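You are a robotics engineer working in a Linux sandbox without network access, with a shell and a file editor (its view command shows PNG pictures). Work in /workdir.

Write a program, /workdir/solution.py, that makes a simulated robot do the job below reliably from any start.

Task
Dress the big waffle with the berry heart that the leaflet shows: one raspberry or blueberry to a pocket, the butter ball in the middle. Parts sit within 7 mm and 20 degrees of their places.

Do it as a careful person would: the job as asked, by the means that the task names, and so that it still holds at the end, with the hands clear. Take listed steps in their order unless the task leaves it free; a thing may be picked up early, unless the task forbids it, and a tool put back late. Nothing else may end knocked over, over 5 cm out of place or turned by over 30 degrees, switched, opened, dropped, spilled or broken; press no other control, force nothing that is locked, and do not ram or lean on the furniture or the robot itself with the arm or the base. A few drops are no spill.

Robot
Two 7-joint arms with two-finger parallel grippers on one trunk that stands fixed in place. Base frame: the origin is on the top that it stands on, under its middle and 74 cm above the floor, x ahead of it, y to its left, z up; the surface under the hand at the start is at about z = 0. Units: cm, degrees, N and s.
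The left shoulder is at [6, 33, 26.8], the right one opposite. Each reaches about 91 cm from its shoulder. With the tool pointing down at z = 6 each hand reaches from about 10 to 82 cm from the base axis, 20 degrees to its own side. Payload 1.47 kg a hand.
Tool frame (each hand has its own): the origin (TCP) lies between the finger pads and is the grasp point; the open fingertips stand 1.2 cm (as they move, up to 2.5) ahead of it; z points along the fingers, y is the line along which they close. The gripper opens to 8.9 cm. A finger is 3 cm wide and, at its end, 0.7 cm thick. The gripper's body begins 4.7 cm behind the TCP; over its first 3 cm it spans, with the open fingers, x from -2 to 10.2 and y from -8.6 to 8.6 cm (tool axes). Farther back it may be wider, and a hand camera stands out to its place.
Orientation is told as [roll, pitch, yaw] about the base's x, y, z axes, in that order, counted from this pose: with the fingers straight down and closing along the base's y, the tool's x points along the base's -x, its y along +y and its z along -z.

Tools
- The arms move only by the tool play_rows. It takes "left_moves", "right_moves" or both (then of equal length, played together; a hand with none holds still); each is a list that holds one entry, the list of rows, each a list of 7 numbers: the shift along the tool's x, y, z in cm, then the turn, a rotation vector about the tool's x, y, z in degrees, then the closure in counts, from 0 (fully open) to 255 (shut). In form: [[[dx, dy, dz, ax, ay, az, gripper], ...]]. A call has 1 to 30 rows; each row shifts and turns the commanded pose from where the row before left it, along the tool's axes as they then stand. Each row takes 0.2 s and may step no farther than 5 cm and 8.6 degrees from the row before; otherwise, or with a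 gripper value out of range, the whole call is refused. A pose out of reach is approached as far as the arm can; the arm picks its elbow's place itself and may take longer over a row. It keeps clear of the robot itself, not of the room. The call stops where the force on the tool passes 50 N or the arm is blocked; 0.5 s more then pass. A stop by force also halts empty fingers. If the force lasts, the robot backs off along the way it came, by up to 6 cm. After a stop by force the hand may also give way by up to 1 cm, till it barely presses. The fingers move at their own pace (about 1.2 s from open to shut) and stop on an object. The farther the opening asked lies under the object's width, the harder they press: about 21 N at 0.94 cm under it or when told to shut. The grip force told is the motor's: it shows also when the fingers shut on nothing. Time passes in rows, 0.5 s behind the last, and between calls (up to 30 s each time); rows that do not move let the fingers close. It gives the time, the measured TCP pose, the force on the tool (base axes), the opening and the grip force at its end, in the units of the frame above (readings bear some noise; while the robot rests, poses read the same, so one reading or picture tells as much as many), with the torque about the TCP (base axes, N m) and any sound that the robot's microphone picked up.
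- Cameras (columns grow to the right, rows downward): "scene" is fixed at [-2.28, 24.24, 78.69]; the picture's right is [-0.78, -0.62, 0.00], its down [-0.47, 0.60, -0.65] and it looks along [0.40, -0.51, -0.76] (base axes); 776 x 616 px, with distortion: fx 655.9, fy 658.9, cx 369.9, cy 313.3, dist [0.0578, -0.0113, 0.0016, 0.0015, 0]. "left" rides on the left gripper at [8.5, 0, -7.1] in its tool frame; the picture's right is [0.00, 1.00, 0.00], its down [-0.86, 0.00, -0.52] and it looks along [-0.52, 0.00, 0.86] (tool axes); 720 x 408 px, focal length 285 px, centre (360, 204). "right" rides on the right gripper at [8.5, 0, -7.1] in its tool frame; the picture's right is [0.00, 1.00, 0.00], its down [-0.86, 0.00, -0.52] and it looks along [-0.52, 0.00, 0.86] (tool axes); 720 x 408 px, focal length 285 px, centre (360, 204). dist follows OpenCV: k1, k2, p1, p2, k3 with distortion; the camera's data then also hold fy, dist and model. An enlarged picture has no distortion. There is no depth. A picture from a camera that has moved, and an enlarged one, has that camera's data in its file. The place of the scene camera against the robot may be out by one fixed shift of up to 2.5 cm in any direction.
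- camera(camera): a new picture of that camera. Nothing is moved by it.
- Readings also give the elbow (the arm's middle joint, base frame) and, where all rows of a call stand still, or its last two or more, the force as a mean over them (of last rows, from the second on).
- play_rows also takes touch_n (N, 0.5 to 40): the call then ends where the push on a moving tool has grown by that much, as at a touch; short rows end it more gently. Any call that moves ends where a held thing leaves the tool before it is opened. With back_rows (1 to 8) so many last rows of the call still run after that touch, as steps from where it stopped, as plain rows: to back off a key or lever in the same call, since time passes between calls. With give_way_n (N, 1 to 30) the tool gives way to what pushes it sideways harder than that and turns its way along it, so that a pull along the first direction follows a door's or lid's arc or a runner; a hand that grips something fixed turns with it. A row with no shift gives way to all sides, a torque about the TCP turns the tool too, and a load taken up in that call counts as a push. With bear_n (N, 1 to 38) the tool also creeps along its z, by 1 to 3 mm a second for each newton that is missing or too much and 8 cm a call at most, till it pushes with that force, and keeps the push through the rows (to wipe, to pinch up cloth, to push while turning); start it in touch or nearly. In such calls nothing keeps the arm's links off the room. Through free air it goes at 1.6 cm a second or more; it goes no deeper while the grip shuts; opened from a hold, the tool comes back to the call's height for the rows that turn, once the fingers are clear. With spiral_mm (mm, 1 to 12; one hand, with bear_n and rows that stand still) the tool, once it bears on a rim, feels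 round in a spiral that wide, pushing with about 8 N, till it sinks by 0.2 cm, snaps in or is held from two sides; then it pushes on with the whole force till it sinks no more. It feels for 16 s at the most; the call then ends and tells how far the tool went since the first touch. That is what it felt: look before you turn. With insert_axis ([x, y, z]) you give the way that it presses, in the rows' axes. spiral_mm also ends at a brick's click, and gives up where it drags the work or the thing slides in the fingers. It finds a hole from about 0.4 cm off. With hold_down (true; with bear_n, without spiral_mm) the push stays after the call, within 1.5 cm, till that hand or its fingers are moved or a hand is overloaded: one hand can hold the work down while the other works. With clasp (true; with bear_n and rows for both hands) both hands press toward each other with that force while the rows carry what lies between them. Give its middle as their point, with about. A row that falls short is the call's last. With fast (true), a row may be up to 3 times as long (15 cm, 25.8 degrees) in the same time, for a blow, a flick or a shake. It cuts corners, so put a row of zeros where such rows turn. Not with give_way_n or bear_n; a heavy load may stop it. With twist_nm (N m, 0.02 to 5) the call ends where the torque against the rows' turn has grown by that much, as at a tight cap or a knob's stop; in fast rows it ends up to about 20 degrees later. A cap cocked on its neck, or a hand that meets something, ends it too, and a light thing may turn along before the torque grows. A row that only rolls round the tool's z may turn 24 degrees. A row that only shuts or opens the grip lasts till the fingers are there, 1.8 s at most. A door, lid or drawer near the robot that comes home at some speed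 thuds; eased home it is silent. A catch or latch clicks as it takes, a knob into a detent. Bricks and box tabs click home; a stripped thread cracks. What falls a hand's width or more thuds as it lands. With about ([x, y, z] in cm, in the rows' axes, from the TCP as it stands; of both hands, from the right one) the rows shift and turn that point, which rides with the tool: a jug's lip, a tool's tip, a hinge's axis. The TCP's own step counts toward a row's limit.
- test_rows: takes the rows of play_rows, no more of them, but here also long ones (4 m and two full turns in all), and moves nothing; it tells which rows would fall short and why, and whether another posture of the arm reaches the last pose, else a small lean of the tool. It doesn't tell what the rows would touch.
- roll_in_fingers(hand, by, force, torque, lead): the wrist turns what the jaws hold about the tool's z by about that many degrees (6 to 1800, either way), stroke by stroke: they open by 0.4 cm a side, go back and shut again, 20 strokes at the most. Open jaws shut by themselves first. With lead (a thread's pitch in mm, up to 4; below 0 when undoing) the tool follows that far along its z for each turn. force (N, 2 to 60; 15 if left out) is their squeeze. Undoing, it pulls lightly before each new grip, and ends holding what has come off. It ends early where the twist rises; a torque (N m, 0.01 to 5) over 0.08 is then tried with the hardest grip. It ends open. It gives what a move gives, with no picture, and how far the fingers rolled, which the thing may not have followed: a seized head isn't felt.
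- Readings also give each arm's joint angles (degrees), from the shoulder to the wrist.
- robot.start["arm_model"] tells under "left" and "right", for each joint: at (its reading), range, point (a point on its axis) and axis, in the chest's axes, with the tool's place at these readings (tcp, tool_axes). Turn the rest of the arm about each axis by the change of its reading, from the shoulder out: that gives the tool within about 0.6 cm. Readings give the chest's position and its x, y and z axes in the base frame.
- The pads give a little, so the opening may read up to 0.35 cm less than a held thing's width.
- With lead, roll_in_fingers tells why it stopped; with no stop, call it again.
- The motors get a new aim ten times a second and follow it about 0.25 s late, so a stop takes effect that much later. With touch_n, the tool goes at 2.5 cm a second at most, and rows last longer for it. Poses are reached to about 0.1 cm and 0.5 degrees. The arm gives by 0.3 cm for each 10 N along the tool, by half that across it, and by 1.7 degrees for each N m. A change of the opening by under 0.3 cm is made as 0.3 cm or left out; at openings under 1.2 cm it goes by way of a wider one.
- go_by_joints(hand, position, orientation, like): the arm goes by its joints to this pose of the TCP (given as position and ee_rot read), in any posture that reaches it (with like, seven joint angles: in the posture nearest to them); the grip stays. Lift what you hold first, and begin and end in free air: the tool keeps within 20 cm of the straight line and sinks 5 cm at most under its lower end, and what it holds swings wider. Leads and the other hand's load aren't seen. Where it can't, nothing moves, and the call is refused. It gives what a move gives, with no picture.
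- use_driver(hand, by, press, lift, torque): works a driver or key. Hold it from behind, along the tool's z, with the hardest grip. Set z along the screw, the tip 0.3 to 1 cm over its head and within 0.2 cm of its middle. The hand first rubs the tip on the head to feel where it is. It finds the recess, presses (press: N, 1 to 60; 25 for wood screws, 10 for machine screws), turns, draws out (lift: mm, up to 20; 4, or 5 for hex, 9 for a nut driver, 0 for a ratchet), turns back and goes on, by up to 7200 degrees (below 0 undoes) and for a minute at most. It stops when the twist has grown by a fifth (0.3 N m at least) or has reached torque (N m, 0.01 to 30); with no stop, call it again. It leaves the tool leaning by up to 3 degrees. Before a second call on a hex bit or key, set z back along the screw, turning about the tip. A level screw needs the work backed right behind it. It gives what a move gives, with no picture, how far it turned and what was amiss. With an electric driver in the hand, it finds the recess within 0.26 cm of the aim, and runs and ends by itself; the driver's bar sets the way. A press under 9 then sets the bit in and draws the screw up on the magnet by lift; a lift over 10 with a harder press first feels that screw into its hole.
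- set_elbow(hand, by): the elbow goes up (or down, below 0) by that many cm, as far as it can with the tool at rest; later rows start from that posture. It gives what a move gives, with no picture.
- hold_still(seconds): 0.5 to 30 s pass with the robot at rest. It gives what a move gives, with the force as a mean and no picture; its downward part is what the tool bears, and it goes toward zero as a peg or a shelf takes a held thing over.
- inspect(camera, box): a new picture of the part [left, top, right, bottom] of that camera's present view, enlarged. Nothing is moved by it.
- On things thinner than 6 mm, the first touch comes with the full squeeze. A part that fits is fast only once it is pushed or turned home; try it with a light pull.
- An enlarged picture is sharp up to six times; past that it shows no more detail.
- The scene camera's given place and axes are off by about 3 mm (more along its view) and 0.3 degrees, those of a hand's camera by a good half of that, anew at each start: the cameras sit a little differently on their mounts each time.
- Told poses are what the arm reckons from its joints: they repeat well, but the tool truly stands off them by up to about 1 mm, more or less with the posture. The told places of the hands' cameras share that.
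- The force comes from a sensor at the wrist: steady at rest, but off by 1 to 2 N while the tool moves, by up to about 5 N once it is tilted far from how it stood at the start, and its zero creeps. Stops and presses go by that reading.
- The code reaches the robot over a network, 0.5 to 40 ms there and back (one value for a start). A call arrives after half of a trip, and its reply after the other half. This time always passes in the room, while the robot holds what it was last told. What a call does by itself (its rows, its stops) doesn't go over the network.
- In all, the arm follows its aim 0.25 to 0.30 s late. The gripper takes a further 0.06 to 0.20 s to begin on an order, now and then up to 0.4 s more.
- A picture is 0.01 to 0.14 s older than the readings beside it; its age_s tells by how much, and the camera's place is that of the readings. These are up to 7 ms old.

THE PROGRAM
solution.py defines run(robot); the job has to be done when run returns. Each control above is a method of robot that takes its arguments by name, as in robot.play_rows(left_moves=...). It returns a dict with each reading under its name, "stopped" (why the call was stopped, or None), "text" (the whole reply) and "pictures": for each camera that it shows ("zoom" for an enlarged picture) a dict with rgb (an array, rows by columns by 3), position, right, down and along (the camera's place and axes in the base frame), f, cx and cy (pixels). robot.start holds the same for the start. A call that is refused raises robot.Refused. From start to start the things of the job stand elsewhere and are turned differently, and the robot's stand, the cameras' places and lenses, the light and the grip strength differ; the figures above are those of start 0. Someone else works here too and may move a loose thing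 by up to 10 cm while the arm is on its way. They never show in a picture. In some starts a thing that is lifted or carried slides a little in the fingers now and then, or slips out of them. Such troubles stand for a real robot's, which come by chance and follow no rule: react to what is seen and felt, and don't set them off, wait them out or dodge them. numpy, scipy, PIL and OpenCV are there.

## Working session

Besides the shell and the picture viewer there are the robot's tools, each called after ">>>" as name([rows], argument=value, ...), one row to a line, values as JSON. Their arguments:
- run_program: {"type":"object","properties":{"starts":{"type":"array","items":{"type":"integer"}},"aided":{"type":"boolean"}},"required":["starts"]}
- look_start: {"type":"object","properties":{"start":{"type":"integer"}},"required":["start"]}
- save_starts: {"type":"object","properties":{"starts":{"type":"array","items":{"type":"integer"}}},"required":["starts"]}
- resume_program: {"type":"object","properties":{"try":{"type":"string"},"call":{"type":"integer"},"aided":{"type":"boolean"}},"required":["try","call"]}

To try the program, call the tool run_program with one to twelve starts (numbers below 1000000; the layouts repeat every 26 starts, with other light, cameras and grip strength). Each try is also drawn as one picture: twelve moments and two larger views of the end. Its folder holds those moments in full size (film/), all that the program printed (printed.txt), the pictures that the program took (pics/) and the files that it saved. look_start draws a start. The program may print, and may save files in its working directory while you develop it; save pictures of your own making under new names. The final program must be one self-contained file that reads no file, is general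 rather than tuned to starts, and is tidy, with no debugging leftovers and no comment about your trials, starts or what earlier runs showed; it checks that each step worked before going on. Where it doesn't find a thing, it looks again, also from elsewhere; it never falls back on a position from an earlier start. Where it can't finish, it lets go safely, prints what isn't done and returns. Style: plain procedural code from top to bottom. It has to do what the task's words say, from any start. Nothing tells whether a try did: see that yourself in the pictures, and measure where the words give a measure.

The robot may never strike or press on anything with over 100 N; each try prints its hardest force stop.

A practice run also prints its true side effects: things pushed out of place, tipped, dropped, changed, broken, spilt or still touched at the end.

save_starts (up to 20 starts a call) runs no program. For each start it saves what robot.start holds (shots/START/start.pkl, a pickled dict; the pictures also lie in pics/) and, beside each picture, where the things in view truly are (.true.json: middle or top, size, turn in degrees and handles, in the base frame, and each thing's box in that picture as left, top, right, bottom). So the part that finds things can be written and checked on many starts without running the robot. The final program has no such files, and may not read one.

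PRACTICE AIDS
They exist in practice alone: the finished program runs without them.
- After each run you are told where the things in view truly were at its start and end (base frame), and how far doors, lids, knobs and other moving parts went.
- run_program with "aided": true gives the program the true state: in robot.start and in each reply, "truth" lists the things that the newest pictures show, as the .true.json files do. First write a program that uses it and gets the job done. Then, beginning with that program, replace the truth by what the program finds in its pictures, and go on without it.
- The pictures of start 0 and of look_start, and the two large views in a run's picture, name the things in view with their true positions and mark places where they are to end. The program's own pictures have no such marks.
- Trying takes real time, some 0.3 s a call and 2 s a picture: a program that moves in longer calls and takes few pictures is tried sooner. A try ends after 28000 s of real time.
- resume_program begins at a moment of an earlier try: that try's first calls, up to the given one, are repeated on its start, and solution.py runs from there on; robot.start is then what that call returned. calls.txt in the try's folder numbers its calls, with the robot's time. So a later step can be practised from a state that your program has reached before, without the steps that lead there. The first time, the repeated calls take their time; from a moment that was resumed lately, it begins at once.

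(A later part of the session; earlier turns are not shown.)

```bash
cd /workdir && ls && cat mk.sh && wc -l p*.py dbg.py && cat p1_motion.py
```

```text
__pycache__
body.py
crops.py
dbg.py
dev.py
final.py
grip1.py
grip2.py
gripexp.py
lib.py
mk.sh
mont.py
p1_motion.py
p2_vision.py
p2b_axis.py
p3_plan.py
p4_job.py
pics
probe_base.py
probe_free.py
probe_rod.py
runs
shots
solution.py
start0
t1.py
t10.py
t11.py
t12.py
t13.py
t2.py
t3.py
t4.py
t5.py
t6.py
t7.py
t8.py
t9.py
v
wdata.pkl
#!/bin/bash
cat p1_motion.py p2_vision.py p2b_axis.py p3_plan.py p4_job.py > final.py
if [ "$1" = final ]; then cp final.py solution.py; else cat final.py dbg.py > solution.py; fi
python3 -m py_compile solution.py && wc -l solution.py
  142 p1_motion.py
  349 p2_vision.py
    0 p2b_axis.py
  174 p3_plan.py
  285 p4_job.py
   26 probe_base.py
   32 probe_free.py
   26 probe_rod.py
   64 dbg.py
 1098 total
import cv2
import numpy as np
from scipy.ndimage import map_coordinates
from scipy.optimize import least_squares, minimize
from scipy.spatial.distance import cdist
from scipy.spatial.transform import Rotation

# ---------------------------------------------------------------- the arm
# A pose is (tip, yaw, lean): the point between the fingertips, the hand's heading, and
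# how far its body leans toward that heading (a turn about the closing line).
DOWN = np.diag([-1.0, 1.0, -1.0])
TIP = 2.48                        # fingertips ahead of the TCP, jaws nearly shut
BASE = np.array([6.0, -33.0])     # the right arm's base axis
AJAR = 170                        # closure that leaves 3 cm between the fingers
HUB = (np.array([28.0, -18.0, 12.0]), 30.0, 0.0)
PARKED = np.array([46.0, 42.0, 35.0])
UP = np.array([0.0, 0.0, 1.0])
# Joint angles that lead, high over the table, into the posture with the wrist turned
# outward. In it the hand comes close to the arm's own base, whatever its heading.
POSTURES = ([-20, -45, 15, 125, 75, 90, 40], [-25, -25, 65, 112, 150, -40, 30],
            [-75, 22, 120, 135, 157, -58, 30])

state = {}


def call(robot, control, **arguments):
    state['reply'] = getattr(robot, control)(**arguments)
    return state['reply']


def axes(yaw, lean, roll=0.0):
    return Rotation.from_euler('xyz', [roll, lean, yaw], degrees=True).as_matrix() @ DOWN


def tool_frame(hand='right'):
    roll, lean, yaw = state['reply'][hand + '_ee_rot']
    return np.array(state['reply'][hand + '_position'], float), axes(yaw, lean, roll)


def polar(point):
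    x, y = np.asarray(point)[:2] - BASE
    return np.hypot(x, y), np.degrees(np.arctan2(y, x))


def within_wrist(yaw, point):
    """The same heading, counted within the one turn that the wrist has at that point."""
    middle = polar(point)[1] + 32
    return (yaw - middle + 180) % 360 - 180 + middle


def present_pose():
    tcp, frame = tool_frame()
    tip = tcp + TIP * frame[:, 2]
    _, lean, yaw = state['reply']['right_ee_rot']
    return tip, within_wrist(yaw, tip), lean


def between(start, end, step, turn):
    """Poses from start to end; long ways go round the arm's base instead of across it."""
    (a, yaw_a, lean_a), (b, yaw_b, lean_b) = start, end
    (radius_a, angle_a), (radius_b, angle_b) = polar(a), polar(b)
    swing = np.radians(angle_b - angle_a)
    length = np.linalg.norm([swing * max(radius_a, radius_b), radius_b - radius_a, b[2] - a[2]])
    twist = np.hypot(yaw_b - yaw_a, lean_b - lean_a)
    count = int(np.ceil(max((length + np.radians(twist) * TIP) / step, twist / turn, 1)))
    poses = []
    for t in np.arange(1, count + 1) / count:
        tip = a + t * (b - a)
        if length > 10:
            angle = np.radians(angle_a) + t * swing
            radius = radius_a + t * (radius_b - radius_a)
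            tip[:2] = BASE + radius * np.array([np.cos(angle), np.sin(angle)])
        poses.append((tip, yaw_a + t * (yaw_b - yaw_a), lean_a + t * (lean_b - lean_a)))
    return poses


def rows_for(hand, poses, closure):
    tcp, frame = tool_frame(hand)
    rows = []
    for tip, yaw, lean in poses:
        new_frame = axes(yaw, lean)
        new_tcp = tip - TIP * new_frame[:, 2]
        rotation = Rotation.from_matrix(frame.T @ new_frame).as_rotvec(degrees=True)
        rows.append([*(frame.T @ (new_tcp - tcp)).tolist(), *rotation.tolist(), closure])
        tcp, frame = new_tcp, new_frame
    return rows


def rows_through(route, step, turn):
    legs = zip([present_pose(), *route], route)
    return rows_for('right', [pose for a, b in legs for pose in between(a, b, step, turn)], state['closure'])


def move(robot, route, step=4.5, **options):
    """Goes through the poses of the route. Returns why it was stopped, or None."""
    rows = rows_through(route, step, 7.5) + [[0] * 6 + [state['closure']]]
    pieces = int(np.linalg.norm(rows[0][3:6]) / 8.4 + np.linalg.norm(rows[0][:3]) / 50) + 1
    rows[:1] = [[*(value / pieces for value in rows[0][:6]), state['closure']]] * pieces
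    for first in range(0, len(rows), 30):
        reply = call(robot, 'play_rows', right_moves=[rows[first:first + 30]], **options)
        if reply['stopped']:
            return reply['stopped']
    return None


def in_reach(robot, route):
    rows = rows_through(route, 14, 45)
    return 'every row is in reach' in robot.test_rows(right_moves=[rows])['text']


def set_jaws(robot, closure):
    state['closure'] = closure
    return call(robot, 'play_rows', right_moves=[[[0] * 6 + [closure]]])


def park_left_arm(robot):
    """Swings the left arm aside, stretched out so that its elbow stays in front."""
    tcp, frame = tool_frame('left')
    start, yaw = tcp + TIP * frame[:, 2], state['reply']['left_ee_rot'][2]
    above = np.array([np.clip(start[0], 42, 46), start[1] + 3, 34])
    tips = [*np.linspace(start, above, 6)[1:], *np.linspace(above, PARKED, 13)[1:]]
    poses = [(tip, heading, 0.0) for tip, heading in zip(tips, np.linspace(yaw, yaw + 50, len(tips)))]
    call(robot, 'play_rows', left_moves=[rows_for('left', poses, 0)])


def tool_at(model, joints):
    """The TCP and the tool's axes at these joint angles."""
    tcp, frame = np.array(model['tcp']), np.array(model['tool_axes']).T
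    for i in reversed(range(7)):
        turn = Rotation.from_rotvec(np.array(model['axis'][i]) * (joints[i] - model['at'][i]), degrees=True)
        tcp, frame = turn.apply(tcp - model['point'][i]) + model['point'][i], turn.as_matrix() @ frame
    return tcp + state['reply']['chest position'], frame


def turn_wrist_outward(robot):
    for goal in np.array(POSTURES, float):
        start = np.array(state['reply']['right_joint angles'])
        count = int(np.abs(goal - start).max() / 55) + 1
        for joints in np.linspace(start, goal, count + 1)[1:]:
            tcp, frame = tool_at(robot.start['arm_model']['right'], joints)
            call(robot, 'go_by_joints', hand='right', position=tcp.tolist(), like=joints.tolist(),
                 orientation=Rotation.from_matrix(frame @ DOWN).as_euler('xyz', degrees=True).tolist())
```

```bash
cd /workdir && cat p2_vision.py
```

```text
# ---------------------------------------------------------------- seeing the parts
# radius, height of the middle when it stands, closure that just clears it
KINDS = {'butter ball': (0.92, 0.90, 199), 'blueberry': (0.79, 0.75, 205), 'raspberry': (0.93, 1.00, 199)}
# What the fingers hide of the hand camera's picture (pixels).
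FINGERS = np.array([(292, 228), (428, 228), (445, 262), (480, 322), (600, 410), (120, 410), (240, 322),
                    (275, 262)], np.int32)


def table_white(pictures):
    """The colour of the lit table, from the bright surfaces that fill most of these pictures."""
    pixels = np.concatenate([p['rgb'][:220:4, ::4].reshape(-1, 3) for p in pictures]).astype(float) + 1
    pixels = pixels[pixels.max(1) < 250]
    pixels = pixels[pixels[:, 1] >= np.median(pixels[:, 1])]
    return (np.median(pixels / pixels[:, 1:2], axis=0) * np.median(pixels[:, 1])).astype(np.float32)


def make_view(picture, blur=0.9):
    """A picture's camera, and its redness and blueness: log ratios that shade changes little."""
    rgb = cv2.GaussianBlur(picture['rgb'].astype(np.float32), (0, 0), blur) / state['white'] + 0.025
    view = {'rgb': picture['rgb'], 'red': np.log(rgb[..., 0] / rgb[..., 1]),
            'blue': np.log(rgb[..., 2] / rgb[..., 1]), 'light': rgb[..., 1],
            'f': picture['f'], 'centre': np.array([picture['cx'], picture['cy']]) - 0.5,
            'told': (np.array(picture['position'], float),
                     np.array([picture['right'], picture['down'], picture['along']], float).T),
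            'free': np.ones(rgb.shape[:2], np.uint8)}
    cv2.fillPoly(view['free'], [FINGERS], 0)
    return mount(view, state['mount'])


def mount(view, error):
    """Corrects a view for the shift and turn with which the camera sits on its mount."""
    position, frame = view['told']
    view['eye'] = position + frame @ error[:3]
    view['axes'] = frame @ Rotation.from_rotvec(error[3:], degrees=True).as_matrix()
    return view


def project(view, points):
    local = (np.asarray(points, float) - view['eye']) @ view['axes']
    return view['centre'] + view['f'] * local[..., :2] / np.maximum(local[..., 2:], 1e-3)


def sample(view, image, points):
    """The image's values where these points show; nan where they are hidden or outside."""
    pixels = project(view, points).reshape(-1, 2)
    height, width = image.shape
    column, row = np.clip(np.rint(pixels), 0, [width - 1, height - 1]).astype(int).T
    values = map_coordinates(image, pixels.T[::-1], output=float, order=1, cval=np.nan)
    return np.where(view['free'][row, column], values, np.nan).reshape(np.shape(points)[:-1])


def colour_margin(view, kind):
    """Above 0 where a pixel has the colour of that kind."""
    red, blue = view['red'], view['blue']
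    if kind == 'raspberry':
        return np.minimum(red + 0.6 * blue - 0.36, red - 0.36)
    if kind == 'blueberry':
        gloom = np.clip(np.log(0.3 / view['light']), 0, 0.9)
        return np.minimum(blue + 0.9 * red, blue - 0.7 * red) - 0.11 + 0.17 * gloom
    return np.minimum(np.minimum(-0.27 - blue, blue + 1.0), -3 * (red + 0.3 * blue))


def fit_cone(rays, slack):
    """The cone that most of these unit rays lie on: axis, half angle, and which rays do."""
    picks = np.random.default_rng(0).integers(len(rays), size=(60, 2))
    triples = (picks[:, :1] + np.arange(3) * (len(rays) // 10 + picks[:, 1:] // 4)) % len(rays)
    normals = np.linalg.pinv(rays[triples]).sum(2)
    normals /= np.linalg.norm(normals, axis=1, keepdims=True)
    angles = np.arccos(np.clip(normals @ rays.T, -1, 1))
    near = np.abs(angles - angles[np.arange(60), triples[:, 0], None]) < slack
    on = near[near.sum(1).argmax()]
    for _ in range(3):
        axis = np.linalg.lstsq(rays[on], np.ones(on.sum()), rcond=None)[0]
        axis /= np.linalg.norm(axis)
        angle = np.arccos(np.clip(rays @ axis, -1, 1))
        half = angle[on].mean()
        on = np.abs(angle - half) <= max(slack, np.abs(angle - half)[on].min())
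    return axis, half, on


def find_balls(view, kind, held=False):
    """Round patches of that kind's colour: their direction in the camera's axes, and distance."""
    margin = colour_margin(view, kind)
    mask = cv2.morphologyEx((margin > 0).astype(np.uint8), cv2.MORPH_OPEN, np.ones((3, 3), np.uint8))
    usable = cv2.erode(view['free'] | held, np.ones((3, 3), np.uint8), borderValue=0)
    balls = []
    for contour in cv2.findContours(mask & (view['free'] | held), cv2.RETR_LIST, cv2.CHAIN_APPROX_NONE)[0]:
        area = -cv2.contourArea(contour, oriented=True)
        pixels = contour[:, 0]
        pixels = pixels[usable[pixels[:, 1], pixels[:, 0]] > 0]
        rays = np.c_[(pixels - view['centre']) / view['f'], np.ones(len(pixels))]
        rays /= np.linalg.norm(rays, axis=1, keepdims=True)
        size = min(np.sqrt(max(area, 0) / np.pi), 0.08 * view['f'])
        for _ in range(10 if area > 30 else 0):
            if len(rays) < 2.2 * size + 8:
                break
            axis, half, on = fit_cone(rays, (0.75 + 0.035 * size) / view['f'])
            across = np.cross(axis, [0, 1, 0])
            across = np.array([across, np.cross(axis, across)]) / np.linalg.norm(across)
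            sectors = np.arctan2(*(across @ rays[on].T)) * 6 / np.pi
            outline = len(np.unique(np.floor(sectors))) / 12
            rays = rays[~on]
            turn = np.arange(12) * np.pi / 6
            ring = axis + 0.6 * np.tan(half) * np.c_[np.cos(turn), np.sin(turn)] @ across
            inside = np.vstack([ring, axis, axis])
            spots = view['centre'] + view['f'] * inside[:, :2] / inside[:, 2:]
            filled = (map_coordinates(margin, spots.T[::-1], order=1, cval=1) > 0).mean()
            if outline >= 0.5 and filled > 0.86 and half * view['f'] > 3:
                distance = KINDS[kind][0] / np.sin(half + 0.8 / view['f'])
                tint = map_coordinates(view['blue'] - view['red'], spots.T[::-1], order=1, mode='nearest')
                balls.append({'view': view, 'ray': axis, 'distance': distance, 'outline': outline,
                              'vivid': abs(tint.mean()) > 0.17})
    return balls


def direction(ball):
    return ball['view']['axes'] @ ball['ray']


def meeting_point(balls):
    across = [np.eye(3) - np.outer(direction(b), direction(b)) for b in balls]
    return np.linalg.lstsq(sum(across), sum(a @ b['view']['eye'] for a, b in zip(across, balls)), rcond=None)[0]


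def agrees(ball, point, slack=0.55):
    way = point - ball['view']['eye']
    along = way @ direction(ball)
    return np.linalg.norm(way - along * direction(ball)) < slack and 0.78 < along / ball['distance'] < 1.22


def triangulate(views, kind):
    """Parts of that kind that two or more views agree on, in place and size, low over the table."""
    balls = [ball for view in views for ball in find_balls(view, kind)]
    found = []
    for i, first in enumerate(balls):
        for second in balls[:i]:
            if first['view'] is second['view'] or direction(first) @ direction(second) > 0.985:
                continue
            point = meeting_point([first, second])
            if 0.1 < point[2] < 5.6 and agrees(first, point) and agrees(second, point):
                found.append([k for k, ball in enumerate(balls) if agrees(ball, point)])
    parts, used = [], set()
    for group in sorted(found, key=lambda group: -sum(balls[k]['outline'] for k in group)):
        if not used & set(group):
            used |= set(group)
            sightings = [balls[k] for k in group]
            point = meeting_point(sightings)
            new = all(np.linalg.norm(point - part['at']) > 1.3 for part in parts)
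            if new and any(ball['vivid'] for ball in sightings):
                parts.append({'kind': kind, 'at': point, 'sightings': sightings})
    return parts


def likeness(view, kind):
    return np.clip(colour_margin(view, kind) / (0.2 if kind == 'raspberry' else 0.1), -1, 1)


def best_fit(view, kind, places, held=False):
    """The place at which a part's outline fits the picture best, and how well (1 is clean)."""
    way = places - view['eye']
    first = np.cross(way, view['axes'][:, 1])
    second = np.cross(way, first)
    first, second = (v / np.linalg.norm(v, axis=1, keepdims=True) for v in (first, second))
    turn = np.arange(20)[:, None, None] * np.pi / 10
    spokes = KINDS[kind][0] * (np.cos(turn) * first + np.sin(turn) * second)
    rings = places + np.multiply.outer([0.5, 0.78, 0.92, 1.08, 1.22], spokes)
    values = sample(dict(view, free=view['free'] | held), likeness(view, kind), rings)
    scores = np.array([1, 1, 1, -1.5, -1.5]) @ np.nan_to_num(values).mean(1) / 6
    return places[scores.argmax()], scores.max()


def flat_grid(centre, reach, step):
    offsets = np.arange(-reach, reach + step / 2, step)
    return centre + np.array([(x, y, 0) for x in offsets for y in offsets])


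def pinpoint(view, kind, guess, reach=0.9):
    """Where, at the guessed height, a part shows near the guess; None if it doesn't."""
    place, _ = best_fit(view, kind, flat_grid(guess, reach, 0.1))
    place, score = best_fit(view, kind, flat_grid(place, 0.1, 0.025))
    return place if score > 0.3 else None


# ---------------------------------------------------------------- seeing the table
CELL = 0.2
MAP = np.stack(np.meshgrid(np.arange(-6, 68, CELL), np.arange(-66, 32, CELL), indexing='ij'), -1)
WAFFLE_RADIUS, WAFFLE_TOP, POCKET_FLOOR, PITCH = 9.5, 3.2, 2.4, 2.7
PLATE_RADIUS, PLATE_FLOOR, PLATE_RIM = 12.0, 0.6, 1.6
TRAY_HALF, TRAY_CORNER, TRAY_FLOOR, TRAY_RIM = np.array([15.5, 7.5]), 2.0, 0.4, 1.1
LEAFLET_HALF, LEAFLET_SLOPE = 21.0, 0.4


def at_height(xy, z):
    return np.concatenate([xy, np.broadcast_to(z, np.shape(xy)[:-1])[..., None]], -1)


def to_local(place, xy):
    """Table coordinates in the axes of a thing that stands at place = (x, y, degrees)."""
    cos, sin = np.cos(np.radians(place[2])), np.sin(np.radians(place[2]))
    return (np.asarray(xy)[..., :2] - place[:2]) @ np.array([[cos, -sin], [sin, cos]])


def to_table(place, uv):
    return to_local(np.array([0, 0, -place[2]]), uv) + place[:2]


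def from_above(views, feature, z):
    return np.array([sample(view, feature(view), at_height(MAP, z)) for view in views])


def mean_seen(values):
    return np.nansum(values, 0) / np.maximum(np.isfinite(values).sum(0), 1)


def match(image, template, reach, angles, allowed=True):
    """The place (x, y, degrees) at which the template fits the map best, and the score."""
    offsets = np.arange(-round(reach / CELL), round(reach / CELL) + 1) * CELL
    patch = np.stack(np.meshgrid(offsets, offsets, indexing='ij'), -1)
    best = None, -np.inf
    for angle in angles:
        kernel = template(to_local(np.array([0, 0, angle]), patch)).astype(np.float32)
        scores = cv2.filter2D(np.nan_to_num(image).astype(np.float32), -1, kernel / np.abs(kernel).sum(),
                              borderType=cv2.BORDER_CONSTANT)
        scores = np.where(allowed, scores, -np.inf)
        if scores.max() > best[1]:
            best = np.array([*MAP.reshape(-1, 2)[scores.argmax()], angle]), scores.max()
    return best


def outside_tray(uv):
    """The distance from the tray's outline; below 0 inside it."""
    beyond = np.abs(uv) - TRAY_HALF + TRAY_CORNER
    return np.linalg.norm(np.maximum(beyond, 0), axis=-1) + np.minimum(beyond.max(-1), 0) - TRAY_CORNER


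def find_tray(views):
    """The tray is a cooler white than the table."""
    def template(uv):
        distance = outside_tray(uv)
        return np.where(np.abs(distance) < 1.2, -np.tanh(distance / 0.1), 0)

    cool = np.fmax.reduce(from_above(views, lambda v: v['blue'] - v['red'], TRAY_RIM - 0.2))
    cool = np.clip(cool - 0.05, -0.05, 0.05) / 0.05
    place, _ = match(cool, template, 19, range(-90, 90, 4))
    place, score = match(cool, template, 19, place[2] + np.arange(-3, 3.1, 0.75))
    return place if score > 0.3 else None


def find_leaflet(views, waffle):
    """The leaflet's foot shows as a long, thin, dark line behind the waffle."""
    def dark_line(light):
        return np.clip(np.minimum(np.roll(light, 3, 0), np.roll(light, -3, 0)) / light - 1, 0, 0.15) / 0.15

    lines = mean_seen(np.array([dark_line(m) for m in from_above(views, lambda v: v['light'], 0.1)]))
    behind = (MAP[..., 0] > waffle[0] + PLATE_RADIUS) & (np.abs(MAP[..., 1] - waffle[1]) < 28)
    return match(lines, lambda uv: (np.abs(uv[..., 0]) < 0.25) & (np.abs(uv[..., 1]) < LEAFLET_HALF), 22,
                 np.arange(-12, 12.1, 1), behind)[0]


def part_coloured(view):
    return np.maximum.reduce([colour_margin(view, kind) for kind in KINDS]) > 0


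def find_waffle(views):
    """A golden disc in a blue ring, then the grid of its pockets."""
    def golden_or_blue(view):
        return 1.0 * ((view['blue'] < -0.4) | part_coloured(view)) - 1.0 * (view['red'] < -0.17)

    def template(uv):
        radius = np.linalg.norm(uv, axis=-1)
        return 1.0 * (radius < WAFFLE_RADIUS - 0.4) - 2.5 * (np.abs(radius - WAFFLE_RADIUS - 1.3) < 0.8)

    place, score = match(mean_seen(from_above(views, golden_or_blue, 2.2)), template, 13, [0])
    if score < 0.2:
        return None
    nearest = sorted(views, key=lambda view: -np.isfinite(pocket_pattern(view, place)[1]).sum()
                     / np.linalg.norm(view['eye'][:2] - place[:2] + 1e-6).clip(12))
    return fit_pockets(nearest[0], place, range(-45, 45, 2))


def pocket_pattern(view, place):
    """Points on the waffle's top and how much paler than the ridges they look."""
    grid = flat_grid(at_height(place[:2], WAFFLE_TOP), 8.4, 0.12).reshape(141, 141, 3)
    covered = cv2.dilate(cv2.morphologyEx(part_coloured(view).astype(np.uint8), cv2.MORPH_OPEN, np.ones((5, 5))),
                         np.ones((7, 7)))
    red = sample(view, np.where((covered > 0) | (view['blue'] > -0.3), np.nan, view['red']), grid)
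    red[np.linalg.norm(grid[..., :2] - place[:2], axis=-1) > 8.4] = np.nan
    weight, total = (cv2.GaussianBlur(a, (0, 0), 14) for a in (np.isfinite(red) * 1.0, np.nan_to_num(red)))
    return grid, total / np.maximum(weight, 1e-6) - red


def fit_pockets(view, guess, angles):
    """The waffle's middle pocket and its grid's turn, within half a pocket of the guess."""
    grid, pale = pocket_pattern(view, guess)
    top, pale = grid[np.isfinite(pale)], pale[np.isfinite(pale)]
    if len(top) < 3000:
        return None
    floor = top + (top - view['eye']) * (WAFFLE_TOP - POCKET_FLOOR) / (view['eye'][2] - WAFFLE_TOP)

    def waves(angle):
        return pale @ np.exp(2j * np.pi * to_local(np.array([*guess[:2], angle]), (top + floor) / 2) / PITCH)

    def misfit(place):
        pocket = np.rint(to_local(place, top) / PITCH) * PITCH
        inside = np.minimum(1.06 - np.abs(to_local(place, top) - pocket), 0.88 - np.abs(to_local(place, floor) - pocket))
        return -np.corrcoef(np.tanh(inside.min(1) / 0.12), pale)[0, 1]

    angle = max(angles, key=lambda angle: np.abs(waves(angle)).sum())
    start = np.array([*to_table(np.array([*guess[:2], angle]), np.angle(waves(angle)) * PITCH / 2 / np.pi), angle])
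    result = minimize(misfit, start, method='Nelder-Mead', options={
        'initial_simplex': start + np.vstack([np.zeros(3), np.diag([0.15, 0.15, 1.0])]), 'xatol': 0.01, 'fatol': 1e-3})
    return result.x if result.fun < -0.5 else None


def ground_height(world, xy):
    """The height of the table, the tray's floor or the plate at that spot."""
    radius = np.linalg.norm(xy[:2] - world['waffle'][:2])
    if radius < PLATE_RADIUS:
        return np.interp(radius, [WAFFLE_RADIUS, PLATE_RADIUS], [PLATE_FLOOR, PLATE_RIM])
    on_tray = world['tray'] is not None and outside_tray(to_local(world['tray'], xy)) < 0
    return TRAY_FLOOR if on_tray else 0.0


def standing_height(world, part):
    return ground_height(world, part['at']) + KINDS[part['kind']][1]


def find_mount_error(world, views):
    """The camera's error on its mount with which the sight lines of the standing parts meet best."""
    groups = [([b for b in part['sightings'] if b['outline'] > 0.9], standing_height(world, part))
              for part in world['parts']]

    def misses(error):
        for view in views:
            mount(view, error)
        result = [error / 0.18]
        for balls, height in groups:
            if len(balls) > 1:
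                spots = np.array([b['view']['eye'][:2] + direction(b)[:2] / direction(b)[2]
                                  * (height - b['view']['eye'][2]) for b in balls])
                weights = np.array([[direction(b)[2] ** 2] for b in balls])
                result.append(((spots - (spots * weights).sum(0) / weights.sum()) * weights).ravel() / 0.06)
        return np.concatenate(result)

    error = least_squares(misses, np.zeros(6), loss='soft_l1').x
    misses(error)
    return error
```

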